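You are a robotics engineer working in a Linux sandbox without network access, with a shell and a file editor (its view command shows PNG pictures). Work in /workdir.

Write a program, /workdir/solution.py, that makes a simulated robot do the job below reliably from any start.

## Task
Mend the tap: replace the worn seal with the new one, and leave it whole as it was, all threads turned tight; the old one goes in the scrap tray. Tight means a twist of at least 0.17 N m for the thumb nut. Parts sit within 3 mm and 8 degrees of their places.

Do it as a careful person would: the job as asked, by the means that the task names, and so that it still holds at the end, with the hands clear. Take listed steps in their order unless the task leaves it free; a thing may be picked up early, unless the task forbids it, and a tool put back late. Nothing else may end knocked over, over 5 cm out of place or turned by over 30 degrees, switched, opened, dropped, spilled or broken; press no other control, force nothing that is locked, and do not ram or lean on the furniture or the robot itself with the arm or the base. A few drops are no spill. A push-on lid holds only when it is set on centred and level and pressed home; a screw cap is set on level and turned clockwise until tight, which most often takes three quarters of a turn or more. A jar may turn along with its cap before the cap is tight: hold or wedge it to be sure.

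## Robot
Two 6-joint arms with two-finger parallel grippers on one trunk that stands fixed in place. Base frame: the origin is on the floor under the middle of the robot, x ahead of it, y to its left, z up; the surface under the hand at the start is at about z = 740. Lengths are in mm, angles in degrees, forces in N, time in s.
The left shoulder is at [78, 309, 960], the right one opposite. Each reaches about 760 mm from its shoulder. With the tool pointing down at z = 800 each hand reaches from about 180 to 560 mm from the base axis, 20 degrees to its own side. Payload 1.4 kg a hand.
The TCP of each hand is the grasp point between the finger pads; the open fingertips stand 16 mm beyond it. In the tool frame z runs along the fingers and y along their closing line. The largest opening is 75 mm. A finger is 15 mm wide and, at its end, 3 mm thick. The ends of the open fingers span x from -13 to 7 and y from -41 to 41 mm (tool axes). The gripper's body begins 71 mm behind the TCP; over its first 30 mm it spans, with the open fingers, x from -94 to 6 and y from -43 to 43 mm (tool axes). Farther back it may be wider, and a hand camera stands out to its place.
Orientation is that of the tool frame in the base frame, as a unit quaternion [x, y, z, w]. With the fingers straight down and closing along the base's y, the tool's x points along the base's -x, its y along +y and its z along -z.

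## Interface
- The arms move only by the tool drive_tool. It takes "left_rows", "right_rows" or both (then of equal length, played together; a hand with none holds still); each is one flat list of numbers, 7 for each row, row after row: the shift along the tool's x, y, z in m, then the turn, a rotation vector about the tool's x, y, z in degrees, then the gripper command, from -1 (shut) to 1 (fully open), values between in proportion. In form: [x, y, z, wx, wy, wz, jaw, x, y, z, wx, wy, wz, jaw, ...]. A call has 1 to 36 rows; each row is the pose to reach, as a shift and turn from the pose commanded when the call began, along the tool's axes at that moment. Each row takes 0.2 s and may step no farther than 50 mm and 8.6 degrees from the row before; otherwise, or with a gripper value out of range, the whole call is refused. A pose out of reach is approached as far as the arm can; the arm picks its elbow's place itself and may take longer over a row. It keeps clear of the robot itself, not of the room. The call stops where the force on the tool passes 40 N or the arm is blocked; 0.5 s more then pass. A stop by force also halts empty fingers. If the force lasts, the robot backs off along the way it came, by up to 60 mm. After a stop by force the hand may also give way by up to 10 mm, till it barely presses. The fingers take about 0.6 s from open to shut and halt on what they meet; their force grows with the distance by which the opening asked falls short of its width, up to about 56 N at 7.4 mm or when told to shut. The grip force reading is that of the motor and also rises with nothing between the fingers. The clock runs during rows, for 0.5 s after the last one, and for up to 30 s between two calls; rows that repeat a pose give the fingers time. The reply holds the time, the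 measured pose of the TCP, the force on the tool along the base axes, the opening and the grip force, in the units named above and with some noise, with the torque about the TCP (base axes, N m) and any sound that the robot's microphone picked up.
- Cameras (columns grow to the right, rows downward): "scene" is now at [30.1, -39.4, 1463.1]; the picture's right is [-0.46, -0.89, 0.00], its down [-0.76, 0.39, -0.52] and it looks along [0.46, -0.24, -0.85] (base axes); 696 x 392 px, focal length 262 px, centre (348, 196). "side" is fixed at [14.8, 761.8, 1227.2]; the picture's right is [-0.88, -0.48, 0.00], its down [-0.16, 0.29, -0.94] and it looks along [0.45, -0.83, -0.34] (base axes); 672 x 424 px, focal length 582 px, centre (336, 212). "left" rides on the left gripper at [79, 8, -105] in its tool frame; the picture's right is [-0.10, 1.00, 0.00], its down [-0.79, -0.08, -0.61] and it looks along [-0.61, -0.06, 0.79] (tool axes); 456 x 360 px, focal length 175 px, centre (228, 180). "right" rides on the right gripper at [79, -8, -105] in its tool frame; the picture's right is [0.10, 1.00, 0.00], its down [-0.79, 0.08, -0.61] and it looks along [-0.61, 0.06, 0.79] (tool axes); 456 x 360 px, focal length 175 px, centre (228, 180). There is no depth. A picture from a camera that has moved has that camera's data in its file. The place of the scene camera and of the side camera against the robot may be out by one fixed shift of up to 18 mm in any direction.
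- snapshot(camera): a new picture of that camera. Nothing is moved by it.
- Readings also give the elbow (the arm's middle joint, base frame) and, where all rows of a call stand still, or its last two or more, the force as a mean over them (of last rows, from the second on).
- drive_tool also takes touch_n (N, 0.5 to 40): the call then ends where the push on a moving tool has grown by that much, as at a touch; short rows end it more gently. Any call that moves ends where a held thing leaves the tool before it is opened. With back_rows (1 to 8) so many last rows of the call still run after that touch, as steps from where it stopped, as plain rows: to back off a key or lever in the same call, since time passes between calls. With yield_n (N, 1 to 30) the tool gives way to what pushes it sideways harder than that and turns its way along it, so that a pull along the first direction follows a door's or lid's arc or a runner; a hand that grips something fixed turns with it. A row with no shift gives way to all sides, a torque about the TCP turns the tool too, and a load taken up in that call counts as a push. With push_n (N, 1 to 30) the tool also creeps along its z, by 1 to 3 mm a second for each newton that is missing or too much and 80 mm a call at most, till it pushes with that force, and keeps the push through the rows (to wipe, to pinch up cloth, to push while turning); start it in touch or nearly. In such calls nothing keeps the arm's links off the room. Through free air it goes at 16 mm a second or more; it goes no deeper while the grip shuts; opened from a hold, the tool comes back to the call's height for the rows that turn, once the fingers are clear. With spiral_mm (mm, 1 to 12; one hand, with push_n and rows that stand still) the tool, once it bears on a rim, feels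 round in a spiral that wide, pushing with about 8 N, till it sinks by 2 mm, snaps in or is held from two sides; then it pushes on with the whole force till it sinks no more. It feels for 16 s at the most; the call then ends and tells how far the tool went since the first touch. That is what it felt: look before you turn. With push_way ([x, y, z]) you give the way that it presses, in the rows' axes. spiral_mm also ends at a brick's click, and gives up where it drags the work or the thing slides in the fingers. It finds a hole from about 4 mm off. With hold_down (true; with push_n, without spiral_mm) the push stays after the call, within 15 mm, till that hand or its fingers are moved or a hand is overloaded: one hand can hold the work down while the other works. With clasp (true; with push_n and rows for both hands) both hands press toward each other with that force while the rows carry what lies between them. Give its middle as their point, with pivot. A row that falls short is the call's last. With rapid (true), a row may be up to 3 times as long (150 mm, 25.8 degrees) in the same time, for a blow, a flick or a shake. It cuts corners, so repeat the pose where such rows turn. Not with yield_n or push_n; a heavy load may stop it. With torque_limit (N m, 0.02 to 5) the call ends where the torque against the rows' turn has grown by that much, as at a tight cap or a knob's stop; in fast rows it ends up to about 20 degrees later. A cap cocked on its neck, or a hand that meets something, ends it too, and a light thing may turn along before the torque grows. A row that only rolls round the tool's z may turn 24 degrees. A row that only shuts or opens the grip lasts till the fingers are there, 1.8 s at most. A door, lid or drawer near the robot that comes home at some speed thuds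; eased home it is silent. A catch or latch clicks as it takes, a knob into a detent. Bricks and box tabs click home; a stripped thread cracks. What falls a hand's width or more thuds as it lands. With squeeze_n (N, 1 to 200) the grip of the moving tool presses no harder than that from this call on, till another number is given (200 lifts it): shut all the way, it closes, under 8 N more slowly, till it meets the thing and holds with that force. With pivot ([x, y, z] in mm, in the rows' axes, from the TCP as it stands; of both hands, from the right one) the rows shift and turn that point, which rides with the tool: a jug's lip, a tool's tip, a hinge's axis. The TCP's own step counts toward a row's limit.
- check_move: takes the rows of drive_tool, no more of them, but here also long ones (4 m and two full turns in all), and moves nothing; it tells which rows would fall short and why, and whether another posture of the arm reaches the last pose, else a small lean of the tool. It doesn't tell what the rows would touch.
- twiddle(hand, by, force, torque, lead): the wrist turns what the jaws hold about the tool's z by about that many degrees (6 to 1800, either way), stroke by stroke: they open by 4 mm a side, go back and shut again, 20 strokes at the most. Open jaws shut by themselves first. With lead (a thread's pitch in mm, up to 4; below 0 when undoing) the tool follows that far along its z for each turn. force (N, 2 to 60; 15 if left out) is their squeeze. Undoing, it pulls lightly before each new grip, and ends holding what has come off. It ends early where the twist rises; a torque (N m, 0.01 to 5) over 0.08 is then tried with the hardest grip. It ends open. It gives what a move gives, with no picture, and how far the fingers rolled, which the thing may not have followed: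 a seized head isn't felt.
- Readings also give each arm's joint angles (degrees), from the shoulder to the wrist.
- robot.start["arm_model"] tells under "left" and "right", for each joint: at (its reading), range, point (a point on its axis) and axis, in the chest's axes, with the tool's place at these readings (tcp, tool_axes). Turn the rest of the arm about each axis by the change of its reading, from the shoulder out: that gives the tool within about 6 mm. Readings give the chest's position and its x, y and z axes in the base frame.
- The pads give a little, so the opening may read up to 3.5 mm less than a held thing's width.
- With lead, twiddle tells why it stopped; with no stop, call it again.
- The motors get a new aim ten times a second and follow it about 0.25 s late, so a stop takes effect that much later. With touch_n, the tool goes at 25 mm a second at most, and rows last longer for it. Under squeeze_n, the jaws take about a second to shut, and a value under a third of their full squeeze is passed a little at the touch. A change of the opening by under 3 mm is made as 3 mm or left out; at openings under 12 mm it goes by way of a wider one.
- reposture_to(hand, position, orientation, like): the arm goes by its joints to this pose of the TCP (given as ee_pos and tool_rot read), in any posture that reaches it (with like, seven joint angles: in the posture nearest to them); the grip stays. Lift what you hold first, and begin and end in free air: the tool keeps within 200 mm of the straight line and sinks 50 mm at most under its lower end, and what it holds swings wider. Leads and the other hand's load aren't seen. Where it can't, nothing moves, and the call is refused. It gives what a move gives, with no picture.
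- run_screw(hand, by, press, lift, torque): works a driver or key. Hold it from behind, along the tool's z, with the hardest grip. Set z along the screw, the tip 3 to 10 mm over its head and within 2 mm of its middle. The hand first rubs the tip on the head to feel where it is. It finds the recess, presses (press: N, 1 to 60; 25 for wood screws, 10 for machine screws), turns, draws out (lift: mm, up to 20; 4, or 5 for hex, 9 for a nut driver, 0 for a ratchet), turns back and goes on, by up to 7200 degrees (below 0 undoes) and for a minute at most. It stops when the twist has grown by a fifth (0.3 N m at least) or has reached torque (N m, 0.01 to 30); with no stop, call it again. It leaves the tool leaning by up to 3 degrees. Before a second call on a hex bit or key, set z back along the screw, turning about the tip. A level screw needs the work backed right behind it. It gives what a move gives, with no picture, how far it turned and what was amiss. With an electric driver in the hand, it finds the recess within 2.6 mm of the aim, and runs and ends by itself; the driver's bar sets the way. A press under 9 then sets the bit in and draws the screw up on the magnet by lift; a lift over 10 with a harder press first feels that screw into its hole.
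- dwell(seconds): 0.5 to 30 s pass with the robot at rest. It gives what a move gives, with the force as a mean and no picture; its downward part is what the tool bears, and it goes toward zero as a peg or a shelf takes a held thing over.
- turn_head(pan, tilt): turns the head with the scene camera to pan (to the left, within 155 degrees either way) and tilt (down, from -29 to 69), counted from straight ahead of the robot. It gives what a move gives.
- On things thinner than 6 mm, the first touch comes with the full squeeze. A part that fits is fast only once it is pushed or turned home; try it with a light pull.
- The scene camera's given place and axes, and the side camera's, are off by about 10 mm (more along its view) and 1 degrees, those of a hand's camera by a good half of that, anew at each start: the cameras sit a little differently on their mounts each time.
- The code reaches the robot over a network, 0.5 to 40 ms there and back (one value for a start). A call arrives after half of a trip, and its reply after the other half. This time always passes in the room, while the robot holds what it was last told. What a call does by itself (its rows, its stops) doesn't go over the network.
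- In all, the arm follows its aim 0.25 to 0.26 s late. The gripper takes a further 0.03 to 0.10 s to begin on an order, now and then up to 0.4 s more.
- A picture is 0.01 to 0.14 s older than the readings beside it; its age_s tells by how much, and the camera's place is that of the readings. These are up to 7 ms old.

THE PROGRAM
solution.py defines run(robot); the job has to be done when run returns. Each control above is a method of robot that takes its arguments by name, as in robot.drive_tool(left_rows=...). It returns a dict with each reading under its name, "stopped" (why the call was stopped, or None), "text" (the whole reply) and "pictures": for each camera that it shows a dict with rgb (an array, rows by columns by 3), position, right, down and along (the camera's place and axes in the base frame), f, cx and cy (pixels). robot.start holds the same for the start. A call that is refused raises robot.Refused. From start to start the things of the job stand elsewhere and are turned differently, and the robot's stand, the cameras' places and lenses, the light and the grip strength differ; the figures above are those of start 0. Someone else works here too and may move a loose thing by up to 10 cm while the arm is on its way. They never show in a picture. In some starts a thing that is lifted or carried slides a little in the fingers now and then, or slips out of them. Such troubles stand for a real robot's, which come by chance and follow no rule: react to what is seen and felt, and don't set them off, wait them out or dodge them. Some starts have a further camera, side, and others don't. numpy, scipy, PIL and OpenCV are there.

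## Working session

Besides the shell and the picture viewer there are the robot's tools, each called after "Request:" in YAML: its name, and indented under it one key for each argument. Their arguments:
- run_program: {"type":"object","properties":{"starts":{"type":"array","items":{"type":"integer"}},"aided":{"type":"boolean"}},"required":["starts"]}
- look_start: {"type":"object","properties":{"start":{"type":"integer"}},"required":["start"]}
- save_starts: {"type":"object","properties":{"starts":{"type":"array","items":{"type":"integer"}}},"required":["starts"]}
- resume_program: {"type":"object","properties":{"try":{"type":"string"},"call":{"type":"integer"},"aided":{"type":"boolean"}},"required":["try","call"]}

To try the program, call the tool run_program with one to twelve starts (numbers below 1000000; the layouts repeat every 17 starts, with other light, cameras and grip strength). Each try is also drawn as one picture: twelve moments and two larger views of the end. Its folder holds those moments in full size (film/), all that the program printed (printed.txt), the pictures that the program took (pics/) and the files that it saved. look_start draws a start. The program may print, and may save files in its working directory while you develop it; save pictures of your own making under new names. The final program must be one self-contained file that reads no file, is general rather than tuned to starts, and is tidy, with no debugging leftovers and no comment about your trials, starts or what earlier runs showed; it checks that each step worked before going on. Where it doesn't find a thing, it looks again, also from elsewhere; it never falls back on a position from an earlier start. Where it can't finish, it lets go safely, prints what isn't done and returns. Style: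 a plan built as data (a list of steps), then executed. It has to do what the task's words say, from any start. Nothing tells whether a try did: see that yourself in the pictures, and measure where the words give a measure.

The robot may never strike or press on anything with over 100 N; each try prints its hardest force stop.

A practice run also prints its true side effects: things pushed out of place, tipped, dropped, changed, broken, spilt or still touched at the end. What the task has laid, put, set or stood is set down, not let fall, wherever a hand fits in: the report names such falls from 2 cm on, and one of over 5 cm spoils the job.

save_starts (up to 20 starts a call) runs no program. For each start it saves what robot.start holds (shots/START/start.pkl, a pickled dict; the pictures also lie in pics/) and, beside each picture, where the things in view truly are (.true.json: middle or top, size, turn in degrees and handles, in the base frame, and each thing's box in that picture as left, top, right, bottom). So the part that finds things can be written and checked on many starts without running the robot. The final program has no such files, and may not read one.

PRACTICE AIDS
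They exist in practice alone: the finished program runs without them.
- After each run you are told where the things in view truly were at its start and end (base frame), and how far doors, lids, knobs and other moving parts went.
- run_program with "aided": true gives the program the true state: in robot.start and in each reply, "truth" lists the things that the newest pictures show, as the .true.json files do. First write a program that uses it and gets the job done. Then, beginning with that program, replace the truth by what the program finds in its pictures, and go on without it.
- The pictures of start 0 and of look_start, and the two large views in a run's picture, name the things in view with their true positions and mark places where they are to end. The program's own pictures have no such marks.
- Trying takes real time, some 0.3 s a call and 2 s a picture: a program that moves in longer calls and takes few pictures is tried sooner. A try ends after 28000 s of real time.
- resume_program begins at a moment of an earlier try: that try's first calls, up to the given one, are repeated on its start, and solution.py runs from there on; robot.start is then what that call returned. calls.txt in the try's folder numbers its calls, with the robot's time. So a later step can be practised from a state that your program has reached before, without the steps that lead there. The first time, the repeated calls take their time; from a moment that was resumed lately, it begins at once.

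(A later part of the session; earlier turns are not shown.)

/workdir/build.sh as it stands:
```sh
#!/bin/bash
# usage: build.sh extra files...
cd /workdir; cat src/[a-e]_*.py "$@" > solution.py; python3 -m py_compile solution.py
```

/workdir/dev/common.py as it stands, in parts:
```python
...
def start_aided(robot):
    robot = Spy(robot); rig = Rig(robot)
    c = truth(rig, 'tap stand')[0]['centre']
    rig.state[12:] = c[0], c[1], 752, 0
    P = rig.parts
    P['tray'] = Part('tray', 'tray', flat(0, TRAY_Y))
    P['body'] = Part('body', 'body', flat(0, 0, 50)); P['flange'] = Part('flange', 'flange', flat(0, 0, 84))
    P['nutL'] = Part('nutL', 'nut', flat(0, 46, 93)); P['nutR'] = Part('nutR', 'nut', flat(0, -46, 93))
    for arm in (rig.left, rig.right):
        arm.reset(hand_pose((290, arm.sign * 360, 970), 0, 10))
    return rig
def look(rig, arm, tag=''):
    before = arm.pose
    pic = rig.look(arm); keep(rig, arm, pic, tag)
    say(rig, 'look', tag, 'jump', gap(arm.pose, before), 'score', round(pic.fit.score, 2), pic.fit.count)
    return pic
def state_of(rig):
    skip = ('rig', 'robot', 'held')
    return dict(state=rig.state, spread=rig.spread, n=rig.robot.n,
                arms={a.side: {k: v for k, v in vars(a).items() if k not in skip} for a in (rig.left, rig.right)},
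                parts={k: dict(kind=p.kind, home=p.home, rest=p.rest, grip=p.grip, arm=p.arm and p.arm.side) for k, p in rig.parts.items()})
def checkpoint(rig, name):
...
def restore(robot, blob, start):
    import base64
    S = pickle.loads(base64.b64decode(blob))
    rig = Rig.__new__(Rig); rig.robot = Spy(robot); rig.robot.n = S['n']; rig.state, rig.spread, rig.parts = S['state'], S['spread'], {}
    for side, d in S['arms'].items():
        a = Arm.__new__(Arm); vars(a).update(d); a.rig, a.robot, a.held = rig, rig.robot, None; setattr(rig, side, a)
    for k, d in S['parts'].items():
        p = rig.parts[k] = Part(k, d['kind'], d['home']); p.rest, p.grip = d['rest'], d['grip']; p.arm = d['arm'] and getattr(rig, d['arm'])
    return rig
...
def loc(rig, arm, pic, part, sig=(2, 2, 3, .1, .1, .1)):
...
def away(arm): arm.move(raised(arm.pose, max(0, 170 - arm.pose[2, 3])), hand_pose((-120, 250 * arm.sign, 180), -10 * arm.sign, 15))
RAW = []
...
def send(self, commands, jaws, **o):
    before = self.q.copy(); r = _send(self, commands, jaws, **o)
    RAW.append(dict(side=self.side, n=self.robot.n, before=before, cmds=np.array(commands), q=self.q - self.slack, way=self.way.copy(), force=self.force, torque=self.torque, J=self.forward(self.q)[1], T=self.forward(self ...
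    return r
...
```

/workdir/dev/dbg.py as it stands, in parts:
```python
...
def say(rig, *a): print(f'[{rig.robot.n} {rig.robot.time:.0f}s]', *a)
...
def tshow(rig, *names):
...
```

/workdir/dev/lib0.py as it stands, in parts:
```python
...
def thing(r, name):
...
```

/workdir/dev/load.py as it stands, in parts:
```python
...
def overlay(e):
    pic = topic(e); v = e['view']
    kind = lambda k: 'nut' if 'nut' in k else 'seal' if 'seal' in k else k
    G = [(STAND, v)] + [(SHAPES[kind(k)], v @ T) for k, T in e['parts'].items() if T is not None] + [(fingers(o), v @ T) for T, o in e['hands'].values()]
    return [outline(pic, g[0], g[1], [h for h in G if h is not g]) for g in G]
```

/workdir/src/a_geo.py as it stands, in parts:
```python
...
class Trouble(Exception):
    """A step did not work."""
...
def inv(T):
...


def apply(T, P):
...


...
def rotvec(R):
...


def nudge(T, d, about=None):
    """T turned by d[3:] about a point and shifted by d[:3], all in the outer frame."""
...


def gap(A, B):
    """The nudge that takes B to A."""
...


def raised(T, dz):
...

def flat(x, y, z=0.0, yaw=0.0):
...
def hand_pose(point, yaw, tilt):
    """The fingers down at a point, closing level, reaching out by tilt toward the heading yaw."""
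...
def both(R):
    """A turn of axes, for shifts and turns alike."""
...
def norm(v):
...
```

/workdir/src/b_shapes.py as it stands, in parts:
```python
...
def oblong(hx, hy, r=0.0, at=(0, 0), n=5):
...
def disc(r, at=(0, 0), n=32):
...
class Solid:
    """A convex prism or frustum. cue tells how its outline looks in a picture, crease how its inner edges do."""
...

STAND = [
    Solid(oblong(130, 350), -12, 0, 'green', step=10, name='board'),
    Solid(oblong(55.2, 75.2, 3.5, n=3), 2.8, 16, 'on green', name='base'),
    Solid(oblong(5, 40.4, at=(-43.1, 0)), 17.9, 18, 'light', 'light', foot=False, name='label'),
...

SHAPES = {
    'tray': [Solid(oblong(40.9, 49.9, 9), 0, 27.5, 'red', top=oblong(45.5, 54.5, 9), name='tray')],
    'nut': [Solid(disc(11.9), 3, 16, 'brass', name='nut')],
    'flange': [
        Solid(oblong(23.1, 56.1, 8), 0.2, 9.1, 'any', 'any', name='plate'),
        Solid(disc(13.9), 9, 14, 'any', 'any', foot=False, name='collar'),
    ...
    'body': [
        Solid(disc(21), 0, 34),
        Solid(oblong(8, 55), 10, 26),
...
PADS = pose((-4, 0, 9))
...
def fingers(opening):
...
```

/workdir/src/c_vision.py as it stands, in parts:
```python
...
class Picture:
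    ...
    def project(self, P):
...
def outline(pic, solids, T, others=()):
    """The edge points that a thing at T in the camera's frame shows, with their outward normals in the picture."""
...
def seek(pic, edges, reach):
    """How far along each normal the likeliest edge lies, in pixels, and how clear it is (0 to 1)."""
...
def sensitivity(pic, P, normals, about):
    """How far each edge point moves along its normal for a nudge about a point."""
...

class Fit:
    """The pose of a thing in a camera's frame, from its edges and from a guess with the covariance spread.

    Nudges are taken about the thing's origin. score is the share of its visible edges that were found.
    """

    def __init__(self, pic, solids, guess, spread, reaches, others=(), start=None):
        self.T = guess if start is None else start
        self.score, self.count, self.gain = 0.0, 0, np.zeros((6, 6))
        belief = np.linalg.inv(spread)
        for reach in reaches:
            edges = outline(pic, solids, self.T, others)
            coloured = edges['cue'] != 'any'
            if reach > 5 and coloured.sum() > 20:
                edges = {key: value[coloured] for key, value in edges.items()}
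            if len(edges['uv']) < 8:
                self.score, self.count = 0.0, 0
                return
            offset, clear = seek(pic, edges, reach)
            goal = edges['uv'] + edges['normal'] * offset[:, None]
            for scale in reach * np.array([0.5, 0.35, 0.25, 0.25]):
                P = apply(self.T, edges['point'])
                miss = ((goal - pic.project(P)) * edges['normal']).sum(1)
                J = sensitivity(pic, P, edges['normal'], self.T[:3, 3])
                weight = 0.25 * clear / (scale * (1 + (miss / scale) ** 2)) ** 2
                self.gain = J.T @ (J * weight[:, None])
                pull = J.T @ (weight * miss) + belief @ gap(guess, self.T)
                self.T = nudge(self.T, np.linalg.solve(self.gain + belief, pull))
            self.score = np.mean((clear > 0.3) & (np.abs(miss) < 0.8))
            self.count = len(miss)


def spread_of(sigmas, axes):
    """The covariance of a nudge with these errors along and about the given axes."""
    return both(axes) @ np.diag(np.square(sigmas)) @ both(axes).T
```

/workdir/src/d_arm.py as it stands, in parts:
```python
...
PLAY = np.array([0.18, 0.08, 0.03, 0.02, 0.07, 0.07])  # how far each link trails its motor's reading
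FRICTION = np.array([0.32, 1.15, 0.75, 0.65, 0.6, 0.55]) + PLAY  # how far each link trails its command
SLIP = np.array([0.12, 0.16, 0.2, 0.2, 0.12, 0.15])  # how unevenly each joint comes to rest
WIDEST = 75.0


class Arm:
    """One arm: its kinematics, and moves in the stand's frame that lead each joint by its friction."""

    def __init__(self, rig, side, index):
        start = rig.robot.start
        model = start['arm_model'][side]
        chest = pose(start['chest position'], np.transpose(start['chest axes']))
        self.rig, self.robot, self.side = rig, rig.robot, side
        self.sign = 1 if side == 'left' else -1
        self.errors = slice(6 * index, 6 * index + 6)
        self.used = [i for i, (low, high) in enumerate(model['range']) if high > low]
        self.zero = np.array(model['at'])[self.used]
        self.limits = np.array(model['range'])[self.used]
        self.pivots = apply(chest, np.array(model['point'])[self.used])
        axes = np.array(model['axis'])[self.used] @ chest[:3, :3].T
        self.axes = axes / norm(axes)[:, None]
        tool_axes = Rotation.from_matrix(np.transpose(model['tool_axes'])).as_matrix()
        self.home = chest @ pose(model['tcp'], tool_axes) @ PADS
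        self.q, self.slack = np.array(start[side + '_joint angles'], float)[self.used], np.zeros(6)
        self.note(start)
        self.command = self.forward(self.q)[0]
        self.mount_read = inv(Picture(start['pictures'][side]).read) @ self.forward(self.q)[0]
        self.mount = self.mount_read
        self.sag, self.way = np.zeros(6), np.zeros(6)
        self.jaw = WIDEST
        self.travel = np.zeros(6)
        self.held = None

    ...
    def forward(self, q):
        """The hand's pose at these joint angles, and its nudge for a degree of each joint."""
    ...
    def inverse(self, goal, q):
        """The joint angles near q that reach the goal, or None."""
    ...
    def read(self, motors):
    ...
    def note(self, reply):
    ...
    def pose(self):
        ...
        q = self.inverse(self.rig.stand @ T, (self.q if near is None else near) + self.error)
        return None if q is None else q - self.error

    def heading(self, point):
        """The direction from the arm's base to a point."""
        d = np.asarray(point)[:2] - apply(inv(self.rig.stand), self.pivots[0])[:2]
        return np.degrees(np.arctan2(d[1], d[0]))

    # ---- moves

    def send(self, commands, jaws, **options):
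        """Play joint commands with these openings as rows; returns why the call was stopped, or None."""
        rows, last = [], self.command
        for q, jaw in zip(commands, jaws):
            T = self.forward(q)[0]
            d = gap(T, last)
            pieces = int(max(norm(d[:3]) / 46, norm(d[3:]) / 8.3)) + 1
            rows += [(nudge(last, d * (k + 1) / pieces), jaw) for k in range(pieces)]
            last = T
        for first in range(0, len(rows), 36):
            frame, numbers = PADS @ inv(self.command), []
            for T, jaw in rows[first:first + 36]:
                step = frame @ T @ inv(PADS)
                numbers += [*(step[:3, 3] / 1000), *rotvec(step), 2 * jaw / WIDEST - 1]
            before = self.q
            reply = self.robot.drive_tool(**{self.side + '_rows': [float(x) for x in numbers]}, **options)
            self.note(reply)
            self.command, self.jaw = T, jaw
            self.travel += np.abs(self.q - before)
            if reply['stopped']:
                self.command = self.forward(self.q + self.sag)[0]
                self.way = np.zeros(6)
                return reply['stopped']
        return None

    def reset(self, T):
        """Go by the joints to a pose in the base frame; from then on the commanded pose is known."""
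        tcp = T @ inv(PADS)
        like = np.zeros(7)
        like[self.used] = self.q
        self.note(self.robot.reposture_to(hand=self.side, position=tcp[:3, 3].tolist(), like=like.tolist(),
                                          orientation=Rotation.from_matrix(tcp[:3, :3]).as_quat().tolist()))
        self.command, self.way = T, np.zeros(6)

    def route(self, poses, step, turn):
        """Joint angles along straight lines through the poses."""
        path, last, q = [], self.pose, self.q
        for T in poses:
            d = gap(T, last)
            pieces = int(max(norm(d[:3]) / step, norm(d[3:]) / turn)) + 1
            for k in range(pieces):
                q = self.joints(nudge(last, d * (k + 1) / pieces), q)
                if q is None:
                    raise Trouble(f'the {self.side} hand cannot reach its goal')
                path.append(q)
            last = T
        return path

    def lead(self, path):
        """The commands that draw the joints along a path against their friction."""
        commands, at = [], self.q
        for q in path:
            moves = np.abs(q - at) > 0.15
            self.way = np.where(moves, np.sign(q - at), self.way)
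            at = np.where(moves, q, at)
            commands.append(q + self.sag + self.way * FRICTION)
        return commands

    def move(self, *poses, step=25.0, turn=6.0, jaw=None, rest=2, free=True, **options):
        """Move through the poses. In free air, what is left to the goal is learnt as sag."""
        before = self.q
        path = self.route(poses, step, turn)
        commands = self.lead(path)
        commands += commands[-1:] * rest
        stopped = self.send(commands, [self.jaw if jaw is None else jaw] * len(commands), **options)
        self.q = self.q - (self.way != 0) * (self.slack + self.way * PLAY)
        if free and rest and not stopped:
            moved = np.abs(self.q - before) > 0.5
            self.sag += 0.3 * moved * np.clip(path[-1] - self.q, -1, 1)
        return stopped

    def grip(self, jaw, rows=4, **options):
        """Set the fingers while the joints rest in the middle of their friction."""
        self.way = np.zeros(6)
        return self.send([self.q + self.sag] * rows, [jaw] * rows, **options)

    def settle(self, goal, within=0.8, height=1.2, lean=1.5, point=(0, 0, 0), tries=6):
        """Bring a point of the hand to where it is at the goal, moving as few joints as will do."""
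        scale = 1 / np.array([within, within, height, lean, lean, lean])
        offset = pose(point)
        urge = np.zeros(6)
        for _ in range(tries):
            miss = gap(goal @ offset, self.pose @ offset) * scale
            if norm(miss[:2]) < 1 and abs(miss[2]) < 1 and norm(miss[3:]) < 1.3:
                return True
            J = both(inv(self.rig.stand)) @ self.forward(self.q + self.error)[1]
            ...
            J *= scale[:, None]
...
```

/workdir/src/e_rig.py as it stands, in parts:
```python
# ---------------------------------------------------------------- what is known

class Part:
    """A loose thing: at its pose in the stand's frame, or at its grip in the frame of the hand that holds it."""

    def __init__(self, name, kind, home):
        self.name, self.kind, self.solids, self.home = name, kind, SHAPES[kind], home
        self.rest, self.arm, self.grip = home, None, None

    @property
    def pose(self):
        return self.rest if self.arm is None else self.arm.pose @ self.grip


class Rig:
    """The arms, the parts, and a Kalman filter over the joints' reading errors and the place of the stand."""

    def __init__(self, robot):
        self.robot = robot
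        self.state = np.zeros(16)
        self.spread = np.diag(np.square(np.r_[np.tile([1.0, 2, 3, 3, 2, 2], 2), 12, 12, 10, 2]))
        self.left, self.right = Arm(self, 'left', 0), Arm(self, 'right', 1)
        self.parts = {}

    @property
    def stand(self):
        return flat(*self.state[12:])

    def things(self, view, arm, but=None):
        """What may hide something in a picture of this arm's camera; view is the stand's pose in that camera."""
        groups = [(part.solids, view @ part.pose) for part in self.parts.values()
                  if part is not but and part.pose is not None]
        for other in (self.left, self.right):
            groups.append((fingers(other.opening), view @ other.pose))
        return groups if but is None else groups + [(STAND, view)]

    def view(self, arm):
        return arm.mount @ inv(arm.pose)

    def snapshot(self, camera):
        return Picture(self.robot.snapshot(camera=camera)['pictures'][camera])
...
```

```bash
cd /workdir
python3 - <<'EOF'
s = open('src/d_arm.py').read()
a = s.index("    # ---- moves")
s = s[:a] + '''    # ---- moves

    def bend(self, q):
        """How far the joints must be commanded beyond q to bear the load."""
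        return np.degrees(np.degrees(self.forward(q)[1][2]) / 1000 * self.load / STIFFNESS)

    def drive(self, q, way):
        """The command that draws the joints to q, each coming this way."""
        return q + self.bend(q) + self.trail[:, 0] + way * self.trail[:, 1]

    def learn(self, command, moved):
        """Improve each joint's sag and friction from where it came to rest in free air."""
        for j in np.flatnonzero(moved):
            h, P = np.array([1, self.way[j]]), self.trail_spread[j]
            gain = P @ h / (h @ P @ h + SLIP[j] ** 2)
            self.trail[j] += gain * np.clip((command - self.drive(self.q, self.way))[j], -1, 1)
            P -= np.outer(gain, h @ P)

    def send(self, commands, jaws, **options):
        """Play joint commands with these openings as rows; returns why the call was stopped, or None."""
        rows, last = [], self.command
        for q, jaw in zip(commands, jaws):
            T = self.forward(q)[0]
            d = gap(T, last)
            pieces = int(max(norm(d[:3]) / 46, norm(d[3:]) / 8.5)) + 1
            rows += [(nudge(last, d * (k + 1) / pieces), jaw) for k in range(pieces)]
            last = T
        for first in range(0, len(rows), 36):
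            frame, numbers = PADS @ inv(self.command), []
            for T, jaw in rows[first:first + 36]:
                step = frame @ T @ inv(PADS)
                numbers += [*(step[:3, 3] / 1000), *rotvec(step), 2 * jaw / WIDEST - 1]
            before = self.q
            reply = self.robot.drive_tool(**{self.side + '_rows': [float(x) for x in numbers]}, **options)
            self.note(reply)
            self.command, self.jaw = T, jaw
            self.travel += np.abs(self.q - before)
            self.trail_spread[:, 0, 0] += np.minimum(0.004 * norm(self.q - before), 0.25) ** 2
            if reply['stopped']:
                self.way = np.zeros(6)
                self.command = self.forward(self.drive(self.q, 0))[0]
                return reply['stopped']
        return None

    def reset(self, T):
        """Go by the joints to a pose in the base frame; from then on the commanded pose is known."""
        tcp = T @ inv(PADS)
        like = np.zeros(7)
        like[self.used] = self.q
        self.note(self.robot.reposture_to(hand=self.side, position=tcp[:3, 3].tolist(), like=like.tolist(),
                                          orientation=Rotation.from_matrix(tcp[:3, :3]).as_quat().tolist()))
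        self.command, self.way = T, np.zeros(6)

    def route(self, poses, step, turn):
        """Joint angles along straight lines through the poses."""
        path, last, q = [], self.pose, self.q
        for T in poses:
            d = gap(T, last)
            pieces = int(max(norm(d[:3]) / step, norm(d[3:]) / turn)) + 1
            for k in range(pieces):
                q = self.joints(nudge(last, d * (k + 1) / pieces), q)
                if q is None:
                    raise Trouble(f'the {self.side} hand cannot reach its goal')
                path.append(q)
            last = T
        return path

    def lead(self, path):
        """The commands that draw the joints along a path against their friction."""
        commands, at = [], self.q
        for q in path:
            moves = np.abs(q - at) > 0.15
            way = np.where(moves, np.sign(q - at), self.way)
            self.turned = np.where(way != self.way, at, self.turned)
            self.way, at = way, np.where(moves, q, at)
            commands.append(self.drive(q, way))
        return commands

    def move(self, *poses, step=25.0, turn=6.0, jaw=None, rest=2, free=True, **options):
        """Move through the poses; free tells that the hand ends in free air."""
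        before = self.q
        commands = self.lead(self.route(poses, step, turn))
        commands += commands[-1:] * rest
        stopped = self.send(commands, [self.jaw if jaw is None else jaw] * len(commands), **options)
        self.q = self.q - (self.way != 0) * (self.slack + self.way * PLAY)
        if free and rest and not stopped:
            self.learn(commands[-1], ((self.q - self.turned) * self.way > 0.4) & (np.abs(self.q - before) > 0.4))
        return stopped

    def grip(self, jaw, rows=4, **options):
        """Set the fingers while the joints rest in the middle of their friction."""
        self.way = np.zeros(6)
        return self.send([self.drive(self.q, 0)] * rows, [jaw] * rows, **options)

    def settle(self, goal, within=0.8, height=1.2, lean=1.5, point=(0, 0, 0), tries=6):
        """Bring a point of the hand to where it is at the goal, moving as few joints as will do."""
        scale = 1 / np.array([within, within, height, lean, lean, lean])
        offset = pose(point)
        urge = np.zeros(6)
        for _ in range(tries):
            miss = gap(goal @ offset, self.pose @ offset) * scale
            if norm(miss[:2]) < 1 and abs(miss[2]) < 1 and norm(miss[3:]) < 1.3:
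                return True
            J = both(inv(self.rig.stand)) @ self.forward(self.q + self.error)[1]
            J[:3] += np.radians(np.cross(J[3:].T, self.pose[:3, :3] @ offset[:3, 3])).T
            J *= scale[:, None]
            choices = []
            for joints in map(list, itertools.chain(*(itertools.combinations(range(6), n) for n in range(1, 7)))):
                step = np.zeros(6)
                step[joints] = np.linalg.lstsq(J[:, joints], miss, rcond=None)[0]
                cost = norm(miss - J @ step) ** 2 + np.sum((J * SLIP)[:, joints] ** 2)
                choices.append((cost, tuple(step)))
            step = np.array(min(choices)[1])
            before, way = self.q, np.sign(step)
            urge = np.where(way == self.way, urge, 0)
            self.way, self.turned = way, before
            command = self.drive(self.q + step + way * urge, way)
            if self.send([command] * 3, [self.jaw] * 3):
                return False
            moved = (self.q - before) * way
            self.learn(command, moved > 0.25)
            urge = np.where((way != 0) & (moved < 0.08), urge + 0.2, 0)
        return False


'''
s = s.replace("""        self.sag, self.way = np.zeros(6), np.zeros(6)
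""", """        self.trail = np.c_[np.zeros(6), FRICTION]  # each joint's sag and friction
        self.trail_spread = np.array([np.diag([0.4, 0.25 * f]) ** 2 for f in FRICTION])
        self.way, self.turned = np.zeros(6), self.q
        self.load = 0.0
""")
s = s.replace("WIDEST = 75.0\n", "STIFFNESS = np.array([80.0, 80, 80, 10, 10, 10])  # N m a radian\nWIDEST = 75.0\n")
open('src/d_arm.py', 'w').write(s)
s = open('dev/common.py').read()
s = s.replace("sag=self.sag.copy()", "trail=self.trail.copy(), load=self.load")
s = s.replace("setattr(rig, side, a)\n", """setattr(rig, side, a)
        if 'trail' not in d: a.trail = np.c_[d['sag'], FRICTION]; a.trail_spread = np.array([np.diag([0.3, 0.2 * f]) ** 2 for f in FRICTION]); a.turned = a.q; a.load = 0.0
""")
open('dev/common.py', 'w').write(s)
EOF
cat > dev/exp5.py <<'EOF'
def weigh(rig, arm, h):
    for dz in (14, 0, 14, 0):
        arm.move(raised(h, dz), step=5, free=False, rest=3); say(rig, 'weigh', dz, gap(arm.pose, raised(h, dz)), RAW[-1]['cmds'][-1] - arm.q - arm.trail[:, 0] - arm.way * arm.trail[:, 1], arm.bend(arm.q), arm.force)
def tour(rig, tag, dz=0):
    for arm in (rig.left, rig.right):
        s = arm.sign
        for p, yaw, tilt in (((-10, 30 * s, 135), -40 * s, 25), ((0, 20 * s, 125), -85 * s, 25), ((10, 10 * s, 125), 0, 30), ((-70, 70 * s, 95), -40 * s, 45), ((25, 0, 120), -40 * s, 10)):
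            T = hand_pose(p, yaw, tilt)
            try: arm.move(raised(T, 10), T, jaw=75)
            except Trouble: say(rig, 'skip'); continue
            look(rig, arm, tag)
        arm.move(hand_pose((-80, 120 * s, 150), -20 * s, 25)); away(arm)
def body(rig):
    arm = rig.left; fl = rig.parts['flange']
    g = hand_pose((0, 0, 122), -40, 32)
    arm.move(raised(g, 45), jaw=45); pic = look(rig, arm, 'above')
    arm.move(g, step=10); pic = look(rig, arm, 'at'); say(rig, arm.settle(g, 1.0, 2, 2), gap(arm.pose, g))
    arm.grip(0); say(rig, 'grip', arm.opening, gap(arm.pose, g)); pic = look(rig, arm, 'gripped'); T = loc(rig, arm, pic, fl, (1, 1, 1, .5, .5, 2))
    fl.grip = inv(arm.pose) @ T; fl.arm = arm; h = arm.pose; arm.load = 3.0
    for dz in (10, 20, 32):
        arm.move(raised(h, dz), step=3, free=False); say(rig, 'lift', dz, gap(arm.pose, h), arm.force)
    weigh(rig, arm, raised(h, 32))
    arm.move(flat(20, 190, 115, 0) @ inv(fl.grip), flat(20, 190, 25, 0) @ inv(fl.grip), free=False)
    weigh(rig, arm, flat(20, 190, 25, 0) @ inv(fl.grip))
    pic = look(rig, arm, 'park'); T = loc(rig, arm, pic, fl, (2, 2, 2, 3, 3, 3)); fl.grip = inv(arm.pose) @ T
    arm.move(flat(20, 190, -3, 0) @ inv(fl.grip), step=5, free=False); say(rig, 'down', fl.pose[:3, 3], arm.force)
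    fl.rest = fl.pose; fl.arm = None; arm.load = 0
    arm.grip(50); arm.move(raised(arm.pose, 50)); pic = look(rig, arm, 'parked'); fl.rest = loc(rig, arm, pic, fl, (2, 2, 2, 1, 1, 3)); tshow(rig, 'nozzle flange')
    arm.move(raised(arm.pose, 50), jaw=75)
    tour(rig, 'body')
    checkpoint(rig, 'flange')
    arm = rig.right; bd = rig.parts['body']
    g = hand_pose((-5.5, 0, 68), 90, 22)
    arm.move(hand_pose((-40, -80, 140), 50, 22), raised(g, 50), jaw=75); look(rig, arm, 'above')
    arm.settle(raised(g, 50), 1.5, 3, 2); arm.move(g, step=8); look(rig, arm, 'at'); say(rig, arm.settle(g, 1.0, 1.5, 2), gap(arm.pose, g))
    arm.grip(0); say(rig, 'grip', arm.opening, gap(arm.pose, g)); look(rig, arm, 'gripped'); tshow(rig, 'valve body')
    bd.grip = inv(arm.pose) @ bd.rest; bd.arm = arm; h = arm.pose; arm.load = 3.0
    for dz in (10, 25, 45, 66):
        arm.move(raised(h, dz), step=3, free=False); say(rig, 'lift', dz, gap(arm.pose, h), arm.force, arm.opening); look(rig, arm, 'lift'); tshow(rig, 'valve body', 'tap stand')
    if gap(arm.pose, h)[2] < 57: return
    weigh(rig, arm, raised(h, 66))
    P = flat(60, -125, 0, 0)
    arm.move(raised(P, 116) @ inv(bd.grip), raised(P, 20) @ inv(bd.grip), free=False); look(rig, arm, 'park')
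    arm.move(raised(P, -3) @ inv(bd.grip), step=5, free=False); say(rig, 'down', bd.pose[:3, 3], arm.force)
    bd.rest = bd.pose; bd.arm = None; arm.load = 0
    arm.grip(75); arm.move(raised(arm.pose, 50)); look(rig, arm, 'parked'); tshow(rig, 'valve body'); away(arm)
    tour(rig, 'seal')
    checkpoint(rig, 'body')
EOF
./build.sh dev/dbg.py dev/blob.py dev/common.py dev/exp5.py
```

```text
(no output)
```

Request:
resume_program:
  try: "011_start0"
  call: 142
  aided: true

```text
start 0: the program crashed; ended at 501 s after 31 calls; force stops 0; side effects: none; picture: runs/014_start0/film.png
truly, at the start (base frame, mm): new seal middle [360.0, 120.0, 758.0], turned 81.0 degrees; valve body middle [467.0, -66.0, 819.0], turned -90.0 degrees; nozzle flange middle [472.0, -50.0, 865.0], turned -90.0 degrees; thumb nut middle [472.0, -4.0, 853.0], turned -90.0 degrees; thumb nut middle [472.0, -96.0, 853.0], turned -90.0 degrees; tap scrap top [472.0, -315.0, 756.0], turned -90.0 degrees; tap stand middle [472.0, -50.0, 804.0], turned -90.0 degrees; green parts board middle [472.0, -50.0, 746.0], turned -90.0 degrees; scrap tray middle [472.0, -315.0, 766.0], turned -90.0 degrees; blue work t-shirt middle [655.0, 518.0, 784.0], its own corners (two of the hem, then the upper outer ends) [[749.0, 527.0, 745.0], [644.0, 499.0, 742.0], [735.0, 647.0, 752.0], [724.0, 458.0, 741.0]], the middle of its top edge [544.0, 550.0, 745.0], 12% lying open
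truly, at the end (base frame, mm): new seal middle [360.0, 120.0, 758.0], turned 81.0 degrees; valve body middle [467.0, -66.0, 819.0], turned -91.0 degrees; nozzle flange middle [496.0, 139.0, 781.0], turned -90.0 degrees; thumb nut middle [400.0, 70.0, 760.0], turned -103.0 degrees; thumb nut middle [396.0, -164.0, 760.0], turned -114.0 degrees; tap scrap top [472.0, -315.0, 756.0], turned -90.0 degrees; tap stand middle [472.0, -50.0, 804.0], turned -90.0 degrees; green parts board middle [472.0, -50.0, 746.0], turned -90.0 degrees; scrap tray middle [472.0, -315.0, 766.0], turned -90.0 degrees; tap leaflet middle [773.0, -120.0, 873.0], turned -85.0 degrees
0.19 -9.24  0.74  0.92 -0.03] [-0.   -2.43 -0.25 -2.22  0.11 -0.01] [-0.   -1.13 -0.76 -1.73  0.05 -0.01] [ 2.8 -1.9 -6.5]
[154 470s] weigh 0 [-0.65  0.33 -4.88  0.33  0.45 -0.03] [-0.   -1.65 -0.79 -1.82  0.11 -0.01] [-0.   -1.13 -0.76 -1.77  0.05 -0.01] [ 9.2 -8.4 -2.3]
[155 472s] weigh 14 [ 0.6  -0.76 -5.39  0.26  0.37 -0.03] [-0.   -1.96 -0.42 -1.78  0.11 -0.01] [-0.   -1.14 -0.76 -1.78  0.05 -0.01] [-0.5 -0.3 -7.8]
[156 474s] weigh 0 [-1.41  1.   -5.54  0.45  0.6  -0.03] [-0.   -1.61 -0.95 -1.91  0.11 -0.01] [-0.   -1.13 -0.76 -1.76  0.05 -0.01] [ 9.4 -7.2 -2.9]
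[158 479s] weigh 14 [-0.01  2.22 -5.92  0.28  0.54  0.31] [ 0.22 -1.83 -0.6  -1.5  -0.42 -0.05] [-0.   -0.97 -0.67 -1.65 -0.29 -0.01] [-0.9  1.9 -8.2]
[159 480s] weigh 0 [ 1.17  1.09 -1.95  0.19  0.4   0.31] [ 0.13 -1.56 -0.02 -2.16 -0.43 -0.15] [-0.   -0.97 -0.67 -1.66 -0.29 -0.02] [2.3 0.9 1.5]
[160 482s] weigh 14 [-1.05  1.05 -8.16  0.26  0.74  0.31] [ 0.05 -2.08 -0.73 -1.27 -0.43 -0.24] [-0.   -0.96 -0.67 -1.64 -0.29 -0.01] [-0.9  1.4 -8.4]
[161 484s] weigh 0 [ 0.64  0.47 -1.72  0.18  0.23 -0.04] [ 0.05 -1.41 -0.27 -1.94 -0.34  0.12] [-0.   -0.97 -0.67 -1.67 -0.29 -0.02] [ 0.3 -0.9  0.5]
[162 484s] look park jump [ 2.86  2.2   1.15 -0.22 -0.01  0.02] score 0.88 407
[162 484s] flange [ 23.07 192.83  24.91] [-0.02 -0.15  0.41] 0.88 185
[163 486s] down [ 22.96 190.78   1.3 ] [-0.3  2.1  2.8]
[166 489s] look parked jump [ 0.12 -0.29  0.46 -0.   -0.16 -0.08] score 0.88 424
[166 489s] flange [ 24.07 190.7    0.96] [-0.18 -0.5   0.24] 0.91 212
     truth nozzle flange [496.0, 139.0, 781.0] -90.0 0
[169 494s] look body jump [-3.29 -0.33 -0.33  0.41  0.03  0.13] score 0.93 342
[171 496s] look body jump [ 2.08  0.31 -0.19 -0.05 -0.35  0.14] score 0.77 358
Traceback (most recent call last):
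  File "solution.py", line 703, in run
    try: body(rig)
         ~~~~^^^^^
  File "solution.py", line 757, in body
    tour(rig, 'body')
    ~~~~^^^^^^^^^^^^^
  File "solution.py", line 738, in tour
    look(rig, arm, tag)
    ~~~~^^^^^^^^^^^^^^^
  File "solution.py", line 681, in look
    pic = rig.look(arm); keep(rig, arm, pic, tag)
  File "solution.py", line 621, in look
    raise Trouble('the stand is not recognised in the picture')
<run_path>.Trouble: the stand is not recognised in the picture
```

```bash
cd /workdir && grep -v truth runs/014_start0/printed.txt | head -14 | cut -c1-220; ls runs/014_start0/pics | tail -4; python3 - <<'EOF'
import pickle, numpy as np
np.set_printoptions(suppress=True, linewidth=200, precision=2)
R = pickle.load(open('runs/014_start0/raw.pkl', 'rb'))
for r in R[-7:]:
    print(r['n'], 'cmd-q', r['cmds'][-1] - r['q'], 'way', r['way'].astype(int), 'q', r['q'].round(0), r['trail'].T.ravel(), r['force'])
EOF
```

```text
[144 456s] look above jump [-2.67  0.55  0.51  0.14 -0.1  -0.21] score 0.89 234
[146 458s] look at jump [ 0.22 -0.03 -0.9  -0.07 -0.14 -0.11] score 0.94 276
[147 459s] True [ 0.71  0.58 -0.81  0.39 -0.37  0.22]
[148 460s] grip 17.2 [ 0.96  0.36 -0.67  0.34 -0.43  0.22]
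[149 460s] look gripped jump [-0.57 -0.21 -0.27 -0.02  0.11 -0.09] score 0.93 280
[149 460s] flange [-0.18  0.85 85.08] [-0.16 -0.31  0.46] 0.89 182
[150 462s] lift 10 [ 0.43 -0.37  6.7   0.14  0.16  0.  ] [ 0.8 -0.2 -7.7]
[151 464s] lift 20 [ 0.38 -0.51 11.43  0.23  0.32 -0.02] [-1.9  1.6 -8.7]
[152 467s] lift 32 [-0.28  0.02 22.55  0.62  0.78 -0.03] [-0.7  1.4 -8.2]
[153 469s] weigh 14 [-0.48  0.19 -9.24  0.74  0.92 -0.03] [-0.   -2.43 -0.25 -2.22  0.11 -0.01] [-0.   -1.13 -0.76 -1.73  0.05 -0.01] [ 2.8 -1.9 -6.5]
[154 470s] weigh 0 [-0.65  0.33 -4.88  0.33  0.45 -0.03] [-0.   -1.65 -0.79 -1.82  0.11 -0.01] [-0.   -1.13 -0.76 -1.77  0.05 -0.01] [ 9.2 -8.4 -2.3]
[155 472s] weigh 14 [ 0.6  -0.76 -5.39  0.26  0.37 -0.03] [-0.   -1.96 -0.42 -1.78  0.11 -0.01] [-0.   -1.14 -0.76 -1.78  0.05 -0.01] [-0.5 -0.3 -7.8]
[156 474s] weigh 0 [-1.41  1.   -5.54  0.45  0.6  -0.03] [-0.   -1.61 -0.95 -1.91  0.11 -0.01] [-0.   -1.13 -0.76 -1.76  0.05 -0.01] [ 9.4 -7.2 -2.9]
[158 479s] weigh 14 [-0.01  2.22 -5.92  0.28  0.54  0.31] [ 0.22 -1.83 -0.6  -1.5  -0.42 -0.05] [-0.   -0.97 -0.67 -1.65 -0.29 -0.01] [-0.9  1.9 -8.2]
212_left.json
212_left.png
215_left.json
215_left.png
163 cmd-q [ 0.55  0.71  0.39 -2.98 -0.6  -0.29] way [ 1  1  1 -1 -1 -1] q [ 19.  35. 106.   8.  79. -20.] [-0.01  0.17 -0.44  0.01  0.06  0.02  0.51  1.28  0.9   0.7   0.54  0.61] [-0.3  2.1  2.8]
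164 cmd-q [-0.09  0.13 -0.44  1.24  0.03 -0.02] way [0 0 0 0 0 0] q [ 19.  35. 105.   7.  79. -20.] [-0.01  0.17 -0.44  0.01  0.06  0.02  0.51  1.28  0.9   0.7   0.54  0.61] [0.5 0.4 0.2]
165 cmd-q [-0.05 -1.23 -0.91  0.92  0.01  0.09] way [ 0 -1 -1  1  0  0] q [ 18.  29. 101.  16.  79. -20.] [-0.01  0.17 -0.44  0.01  0.06  0.02  0.51  1.28  0.9   0.7   0.54  0.61] [-0.7  0.  -3. ]
167 cmd-q [ 0.03 -1.25 -1.39  1.33  0.08  0.05] way [ 0 -1 -1  1  0  0] q [ 18.  25.  96.  26.  79. -20.] [-0.01  0.05 -0.2   0.16  0.06  0.02  0.51  1.35  0.87  0.73  0.54  0.61] [-0.3 -0.3 -4.5]
168 cmd-q [0.23 0.99 0.46 0.12 0.39 0.35] way [ 1  1  1 -1  1  1] q [40. 42. 69. 43. 90. -1.] [-0.01  0.04 -0.33  0.32  0.06  0.02  0.51  1.35  0.88  0.77  0.54  0.61] [-4.   3.5  0. ]
170 cmd-q [-0.3   1.57  0.56 -0.04 -0.73 -0.47] way [-1  1  1 -1 -1 -1] q [ 36.  52.  50.  58.  72. -47.] [-0.08 -0.14 -0.37  0.61 -0.06 -0.13  0.51  1.28  0.88  0.69  0.54  0.58] [ 0.  -1.6  3.3]
172 cmd-q [ 0.38  1.26  0.51 -0.13  0.41  0.47] way [ 1  1  1 -1  1  1] q [ 43.  50.  56.  50. 110.  39.] [-0.01  0.2  -0.32  0.62 -0.22 -0.02  0.49  1.31  0.88  0.69  0.56  0.55] [-0.7  1.8  2.3]
```

```bash
cd /workdir && python3 -c "
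from PIL import Image
a=Image.open('runs/014_start0/pics/215_left.png').rotate(180); b=Image.open('runs/014_start0/pics/212_left.png').rotate(180)
m=Image.new('RGB',(912,360)); m.paste(b,(0,0)); m.paste(a,(456,0)); m.resize((1368,540),Image.BICUBIC).save('pics/m.png')"
```

```text
(no output)
```

View /workdir/pics/m.png

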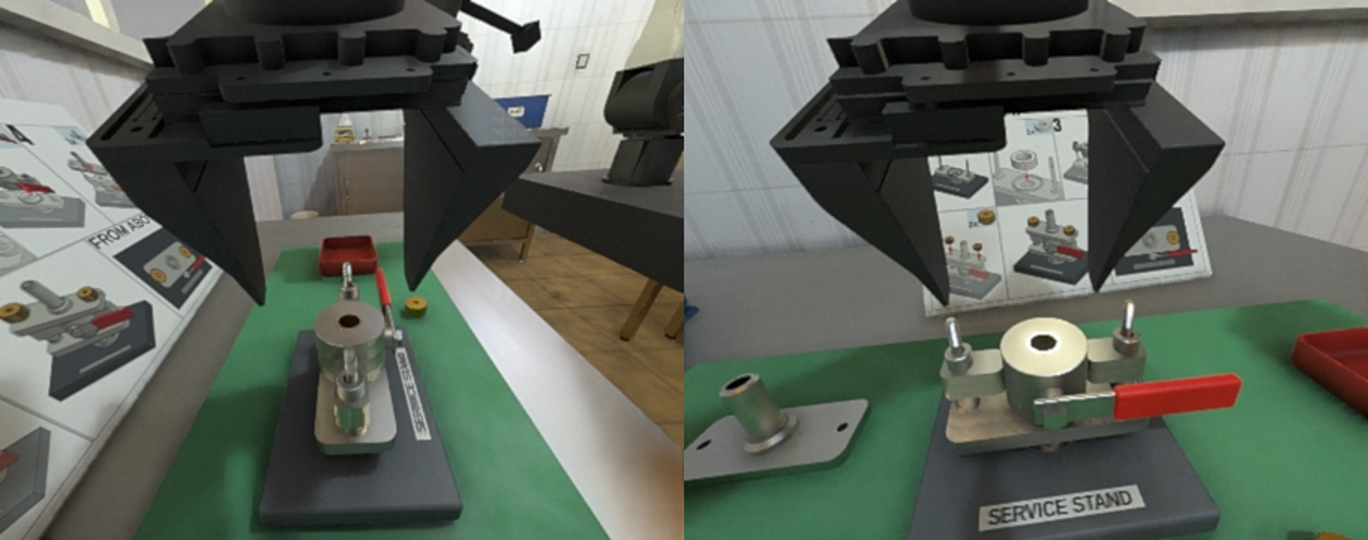

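```bash
cd /workdir && python3 - <<'EOF'
s = open('src/c_vision.py').read()
a = s.index("class Fit:"); b = s.index("def spread_of")
s = s[:a] + '''class Fit:
    """The pose of a thing in a camera's frame, from its edges and from a guess with the covariance spread.

    Nudges are taken about the thing's origin. score is the share of its visible edges that were found.
    """

    def __init__(self, pic, solids, guess, spread, others=()):
        self.T, self.score, self.gain = guess, 0.0, np.zeros((6, 6))
        edges = outline(pic, solids, guess, others)
        self.count = len(edges['uv'])
        if self.count < 8:
            return
        J = sensitivity(pic, apply(guess, edges['point']), edges['normal'], guess[:3, 3])
        doubt = 3 * np.sqrt(np.percentile((J @ spread * J).sum(1), 80))
        belief = np.linalg.inv(spread)
        for reach in [r for r in (30, 22, 16, 11, 8, 6, 4) if r < doubt] + [3, 3, 2, 2]:
            edges = outline(pic, solids, self.T, others)
            coloured = edges['cue'] != 'any'
            if reach > 5 and coloured.sum() > 20:
                edges = {key: value[coloured] for key, value in edges.items()}
            if len(edges['uv']) < 8:
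                self.score = 0.0
                return
            offset, clear = seek(pic, edges, reach)
            goal = edges['uv'] + edges['normal'] * offset[:, None]
            for scale in reach * np.array([0.5, 0.35, 0.25, 0.25]):
                P = apply(self.T, edges['point'])
                miss = ((goal - pic.project(P)) * edges['normal']).sum(1)
                J = sensitivity(pic, P, edges['normal'], self.T[:3, 3])
                weight = 0.25 * clear / (scale * (1 + (miss / scale) ** 2)) ** 2
                self.gain = J.T @ (J * weight[:, None])
                pull = J.T @ (weight * miss) + belief @ gap(guess, self.T)
                self.T = nudge(self.T, np.linalg.solve(self.gain + belief, pull))
            self.score = np.mean((clear > 0.3) & (np.abs(miss) < 0.8))
            self.count = len(miss)


''' + s[b:]
open('src/c_vision.py', 'w').write(s)

s = open('src/b_shapes.py').read()
s = s.replace("""STAND = [
    Solid(oblong(130, 350), -12, 0, 'green', step=10, name='board'),
""", """BOARD = [Solid(oblong(130, 350), -12, 0, 'green', step=10, name='board')]
STAND = [
""").replace("SHAPES = {\n", "SHAPES = {\n    'stand': STAND,\n").replace("Solid(disc(21), 0, 34)", "Solid(disc(23), 0, 34)")
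open('src/b_shapes.py', 'w').write(s)

s = open('src/d_arm.py').read()
s = s.replace('rig.stand', 'rig.board').replace("stand's frame", "board's frame")
s = s.replace("self.trail = np.c_[np.zeros(6), FRICTION]  # each joint's sag and friction", "self.trail = np.c_[np.zeros(6), FRICTION, np.ones(6)]  # each joint's sag, friction and give under load")
s = s.replace("np.diag([0.4, 0.25 * f])", "np.diag([0.4, 0.25 * f, 0.25])")
s = s.replace("STIFFNESS = np.array([80.0, 80, 80, 10, 10, 10])", "STIFFNESS = np.array([80.0, 50, 100, 9.5, 8.5, 10])")
a = s.index("    def bend(self"); b = s.index("    def send(self")
s = s[:a] + '''    def burden(self, q, way):
        """For each joint, what its sag, its friction and its give are multiplied by."""
        torque = np.degrees(self.forward(q)[1][2]) / 1000 * self.load
        return np.c_[np.ones(6), way * np.ones(6), np.degrees(torque / STIFFNESS)]

    def drive(self, q, way):
        """The command that draws the joints to q, each coming this way."""
        return q + (self.burden(q, way) * self.trail).sum(1)

    def learn(self, command, moved):
        """Improve what is known of the joints from where they came to rest in free air."""
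        surprise = np.clip(command - self.drive(self.q, self.way), -1, 1)
        for j in np.flatnonzero(moved):
            h, P = self.burden(self.q, self.way)[j], self.trail_spread[j]
            gain = P @ h / (h @ P @ h + SLIP[j] ** 2)
            self.trail[j] += gain * surprise[j]
            P -= np.outer(gain, h @ P)

''' + s[b:]
open('src/d_arm.py', 'w').write(s)

open('src/e_rig.py', 'w').write('''# ---------------------------------------------------------------- what is known

class Part:
    """A loose thing. Its place is its pose in the frame of its holder: a hand, the stand or (None) the board."""

    def __init__(self, name, kind, place, holder=None):
        self.name, self.kind, self.solids = name, kind, SHAPES[kind]
        self.place, self.holder = place, holder

    @property
    def pose(self):
        return self.place if self.holder is None else self.holder.pose @ self.place

    def put(self, T, holder):
        self.place, self.holder = T if holder is None else inv(holder.pose) @ T, holder


class Rig:
    """The arms, the parts, and a Kalman filter over the joints' reading errors, the board and the stand."""

    BOARD_AT, STAND_AT = slice(12, 16), slice(16, 19)

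    def __init__(self, robot):
        self.robot = robot
        self.state = np.zeros(19)
        self.spread = np.diag(np.square(np.r_[np.tile([1.0, 2, 3, 3, 2, 2], 2), 12, 12, 10, 2, 1, 1, 0.5]))
        self.left, self.right = Arm(self, 'left', 0), Arm(self, 'right', 1)
        self.stand = Part('stand', 'stand', np.eye(4))
        self.parts = {'stand': self.stand}

    def believe(self, state):
        self.state = state
        x, y, yaw = state[self.STAND_AT]
        self.stand.place = flat(x, y, 0, yaw)

    @property
    def board(self):
        return flat(*self.state[self.BOARD_AT])

    def view(self, arm):
        """The board's pose in the frame of a hand's camera."""
        return arm.mount @ inv(arm.pose)

    def things(self, view, but=None):
        """What may hide something in a picture."""
        groups = [(part.solids, view @ part.pose) for part in self.parts.values()
                  if part is not but and part.place is not None]
        return groups + [(fingers(arm.opening), view @ arm.pose) for arm in (self.left, self.right)]

    def snapshot(self, camera):
        return Picture(self.robot.snapshot(camera=camera)['pictures'][camera])

    def sight(self, pic, arm, part):
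        """Correct the filter by the edges of the stand or (None) of the board."""
        def expected():
            return self.view(arm) if part is None else self.view(arm) @ part.pose

        guess, state, J = expected(), self.state, np.zeros((6, 19))
        for i in [*range(19)[arm.errors], *range(12, 19)]:
            self.believe(state + 0.01 * np.eye(19)[i])
            J[:, i] = gap(expected(), guess) / 0.01
        self.believe(state)
        spread = J @ self.spread @ J.T + np.diag([0.01] * 3 + [0.001] * 3)
        fit = Fit(pic, BOARD if part is None else part.solids, guess, spread, self.things(self.view(arm), part))
        if fit.score > 0.5:
            kalman = self.spread @ J.T @ np.linalg.inv(spread)
            for _ in range(3):
                self.believe(self.state + kalman @ gap(fit.T, expected()))
            after = np.linalg.inv(np.linalg.inv(spread) + 0.3 * fit.gain)
            self.spread = self.spread - kalman @ (spread - after) @ kalman.T
        return fit

    def look(self, arm):
        """Take a picture with a hand's camera and learn from it where the hand truly is."""
        pic = self.snapshot(arm.side)
        arm.read(arm.inverse(pic.read @ arm.mount_read, arm.q))
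        drift = np.minimum(0.02 * arm.travel, 0.6) + 0.1 * np.minimum(arm.travel + 0.5, 1.2)
        arm.travel = np.zeros(6)
        state, spread, trials = self.state, self.spread, []
        for doubt in (1, 3):
            self.believe(state)
            self.spread = spread.copy()
            self.spread[arm.errors, arm.errors] += np.diag((doubt * drift) ** 2)
            pic.fits = fits = [self.sight(pic, arm, part) for part in (None, self.stand)]
            score = sum(fit.score * fit.count for fit in fits) / max(sum(fit.count for fit in fits), 1)
            trials.append((score, self.state, self.spread))
            if score > 0.7:
                break
        pic.score, state, self.spread = max(trials, key=lambda trial: trial[0])
        self.believe(state)
        return pic

    def calibrate(self, arm, pic):
        """Find where the fingers are in the camera's frame."""
        fit = Fit(pic, fingers(arm.opening), arm.mount_read, spread_of([4, 4, 4, 0.4, 0.4, 0.4], np.eye(3)))
        arm.mount = fit.T
        return fit

    def locate(self, part, arm, pic, sigmas):
        """Fit a part near where it is believed to be; sigmas are its errors in the board's axes."""
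        view = self.view(arm)
        return Fit(pic, part.solids, view @ part.pose, spread_of(sigmas, view), self.things(view, part))


''')
s = open('dev/common.py').read()
s = s.replace("rig.state[12:] = c[0], c[1], 752, 0", "rig.state[12:16] = c[0], c[1], 752, 0")
s = s.replace("'score', round(pic.fit.score, 2), pic.fit.count)", "'score', [(round(float(f.score), 2), f.count) for f in pic.fits], 'stand', rig.state[16:])")
s = s.replace("parts={k: dict(kind=p.kind, home=p.home, rest=p.rest, grip=p.grip, arm=p.arm and p.arm.side) for k, p in rig.parts.items()})", "parts={k: dict(kind=p.kind, place=p.place, holder=p.holder and getattr(p.holder, 'side', 'stand')) for k, p in rig.parts.items()})")
a = s.index("        if 'trail' not in d"); b = s.index("    return rig\ndef run")
s = s[:a] + '''        if 'trail' not in d: a.trail = np.c_[d['sag'], FRICTION, np.ones(6)]; a.trail_spread = np.array([np.diag([0.3, 0.2 * f, 0.25]) ** 2 for f in FRICTION]); a.turned = a.q; a.load = 0.0
    rig.stand = rig.parts['stand'] = Part('stand', 'stand', np.eye(4))
    if len(rig.state) == 16:
        sp = np.eye(19) * 0.25; sp[:16, :16] = rig.spread; rig.spread = sp; rig.state = np.r_[rig.state, 0, 0, 0]
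    rig.believe(rig.state)
    for k, d in S['parts'].items():
        if k != 'stand': rig.parts[k] = Part(k, d['kind'], d.get('place', d.get('rest')), d.get('holder') and getattr(rig, d['holder']))
''' + s[b:]
open('dev/common.py', 'w').write(s)
s = open('dev/exp5.py').read()
s = s.replace("fl.grip = inv(arm.pose) @ T; fl.arm = arm", "fl.put(T, arm)").replace("fl.grip = inv(arm.pose) @ T", "fl.put(T, arm)").replace("fl.rest = fl.pose; fl.arm = None", "fl.put(fl.pose, None)")
s = s.replace("bd.grip = inv(arm.pose) @ bd.rest; bd.arm = arm", "bd.put(bd.pose, arm)").replace("bd.rest = bd.pose; bd.arm = None", "bd.put(bd.pose, None)").replace("fl.grip", "fl.place").replace("bd.grip", "bd.place").replace("fl.rest", "fl.place")
s = s.replace("arm.bend(arm.q)", "arm.burden(arm.q, 0)[:, 2]").replace("    weigh(rig, arm, raised(h, 32))\n", "").replace("    weigh(rig, arm, flat(20, 190, 25, 0) @ inv(fl.place))\n", "").replace("for dz in (10, 20, 32):", "for dz in (34,):")
open('dev/exp5.py', 'w').write(s)
s = open('dev/load.py').read()
s = s.replace("G = [(STAND, v)] +", "G = [(BOARD, v)] + ([] if 'stand' in e['parts'] else [(STAND, v)]) +")
open('dev/load.py', 'w').write(s)
EOF
./build.sh dev/dbg.py dev/blob.py dev/common.py dev/exp5.py
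```

```text
(no output)
```

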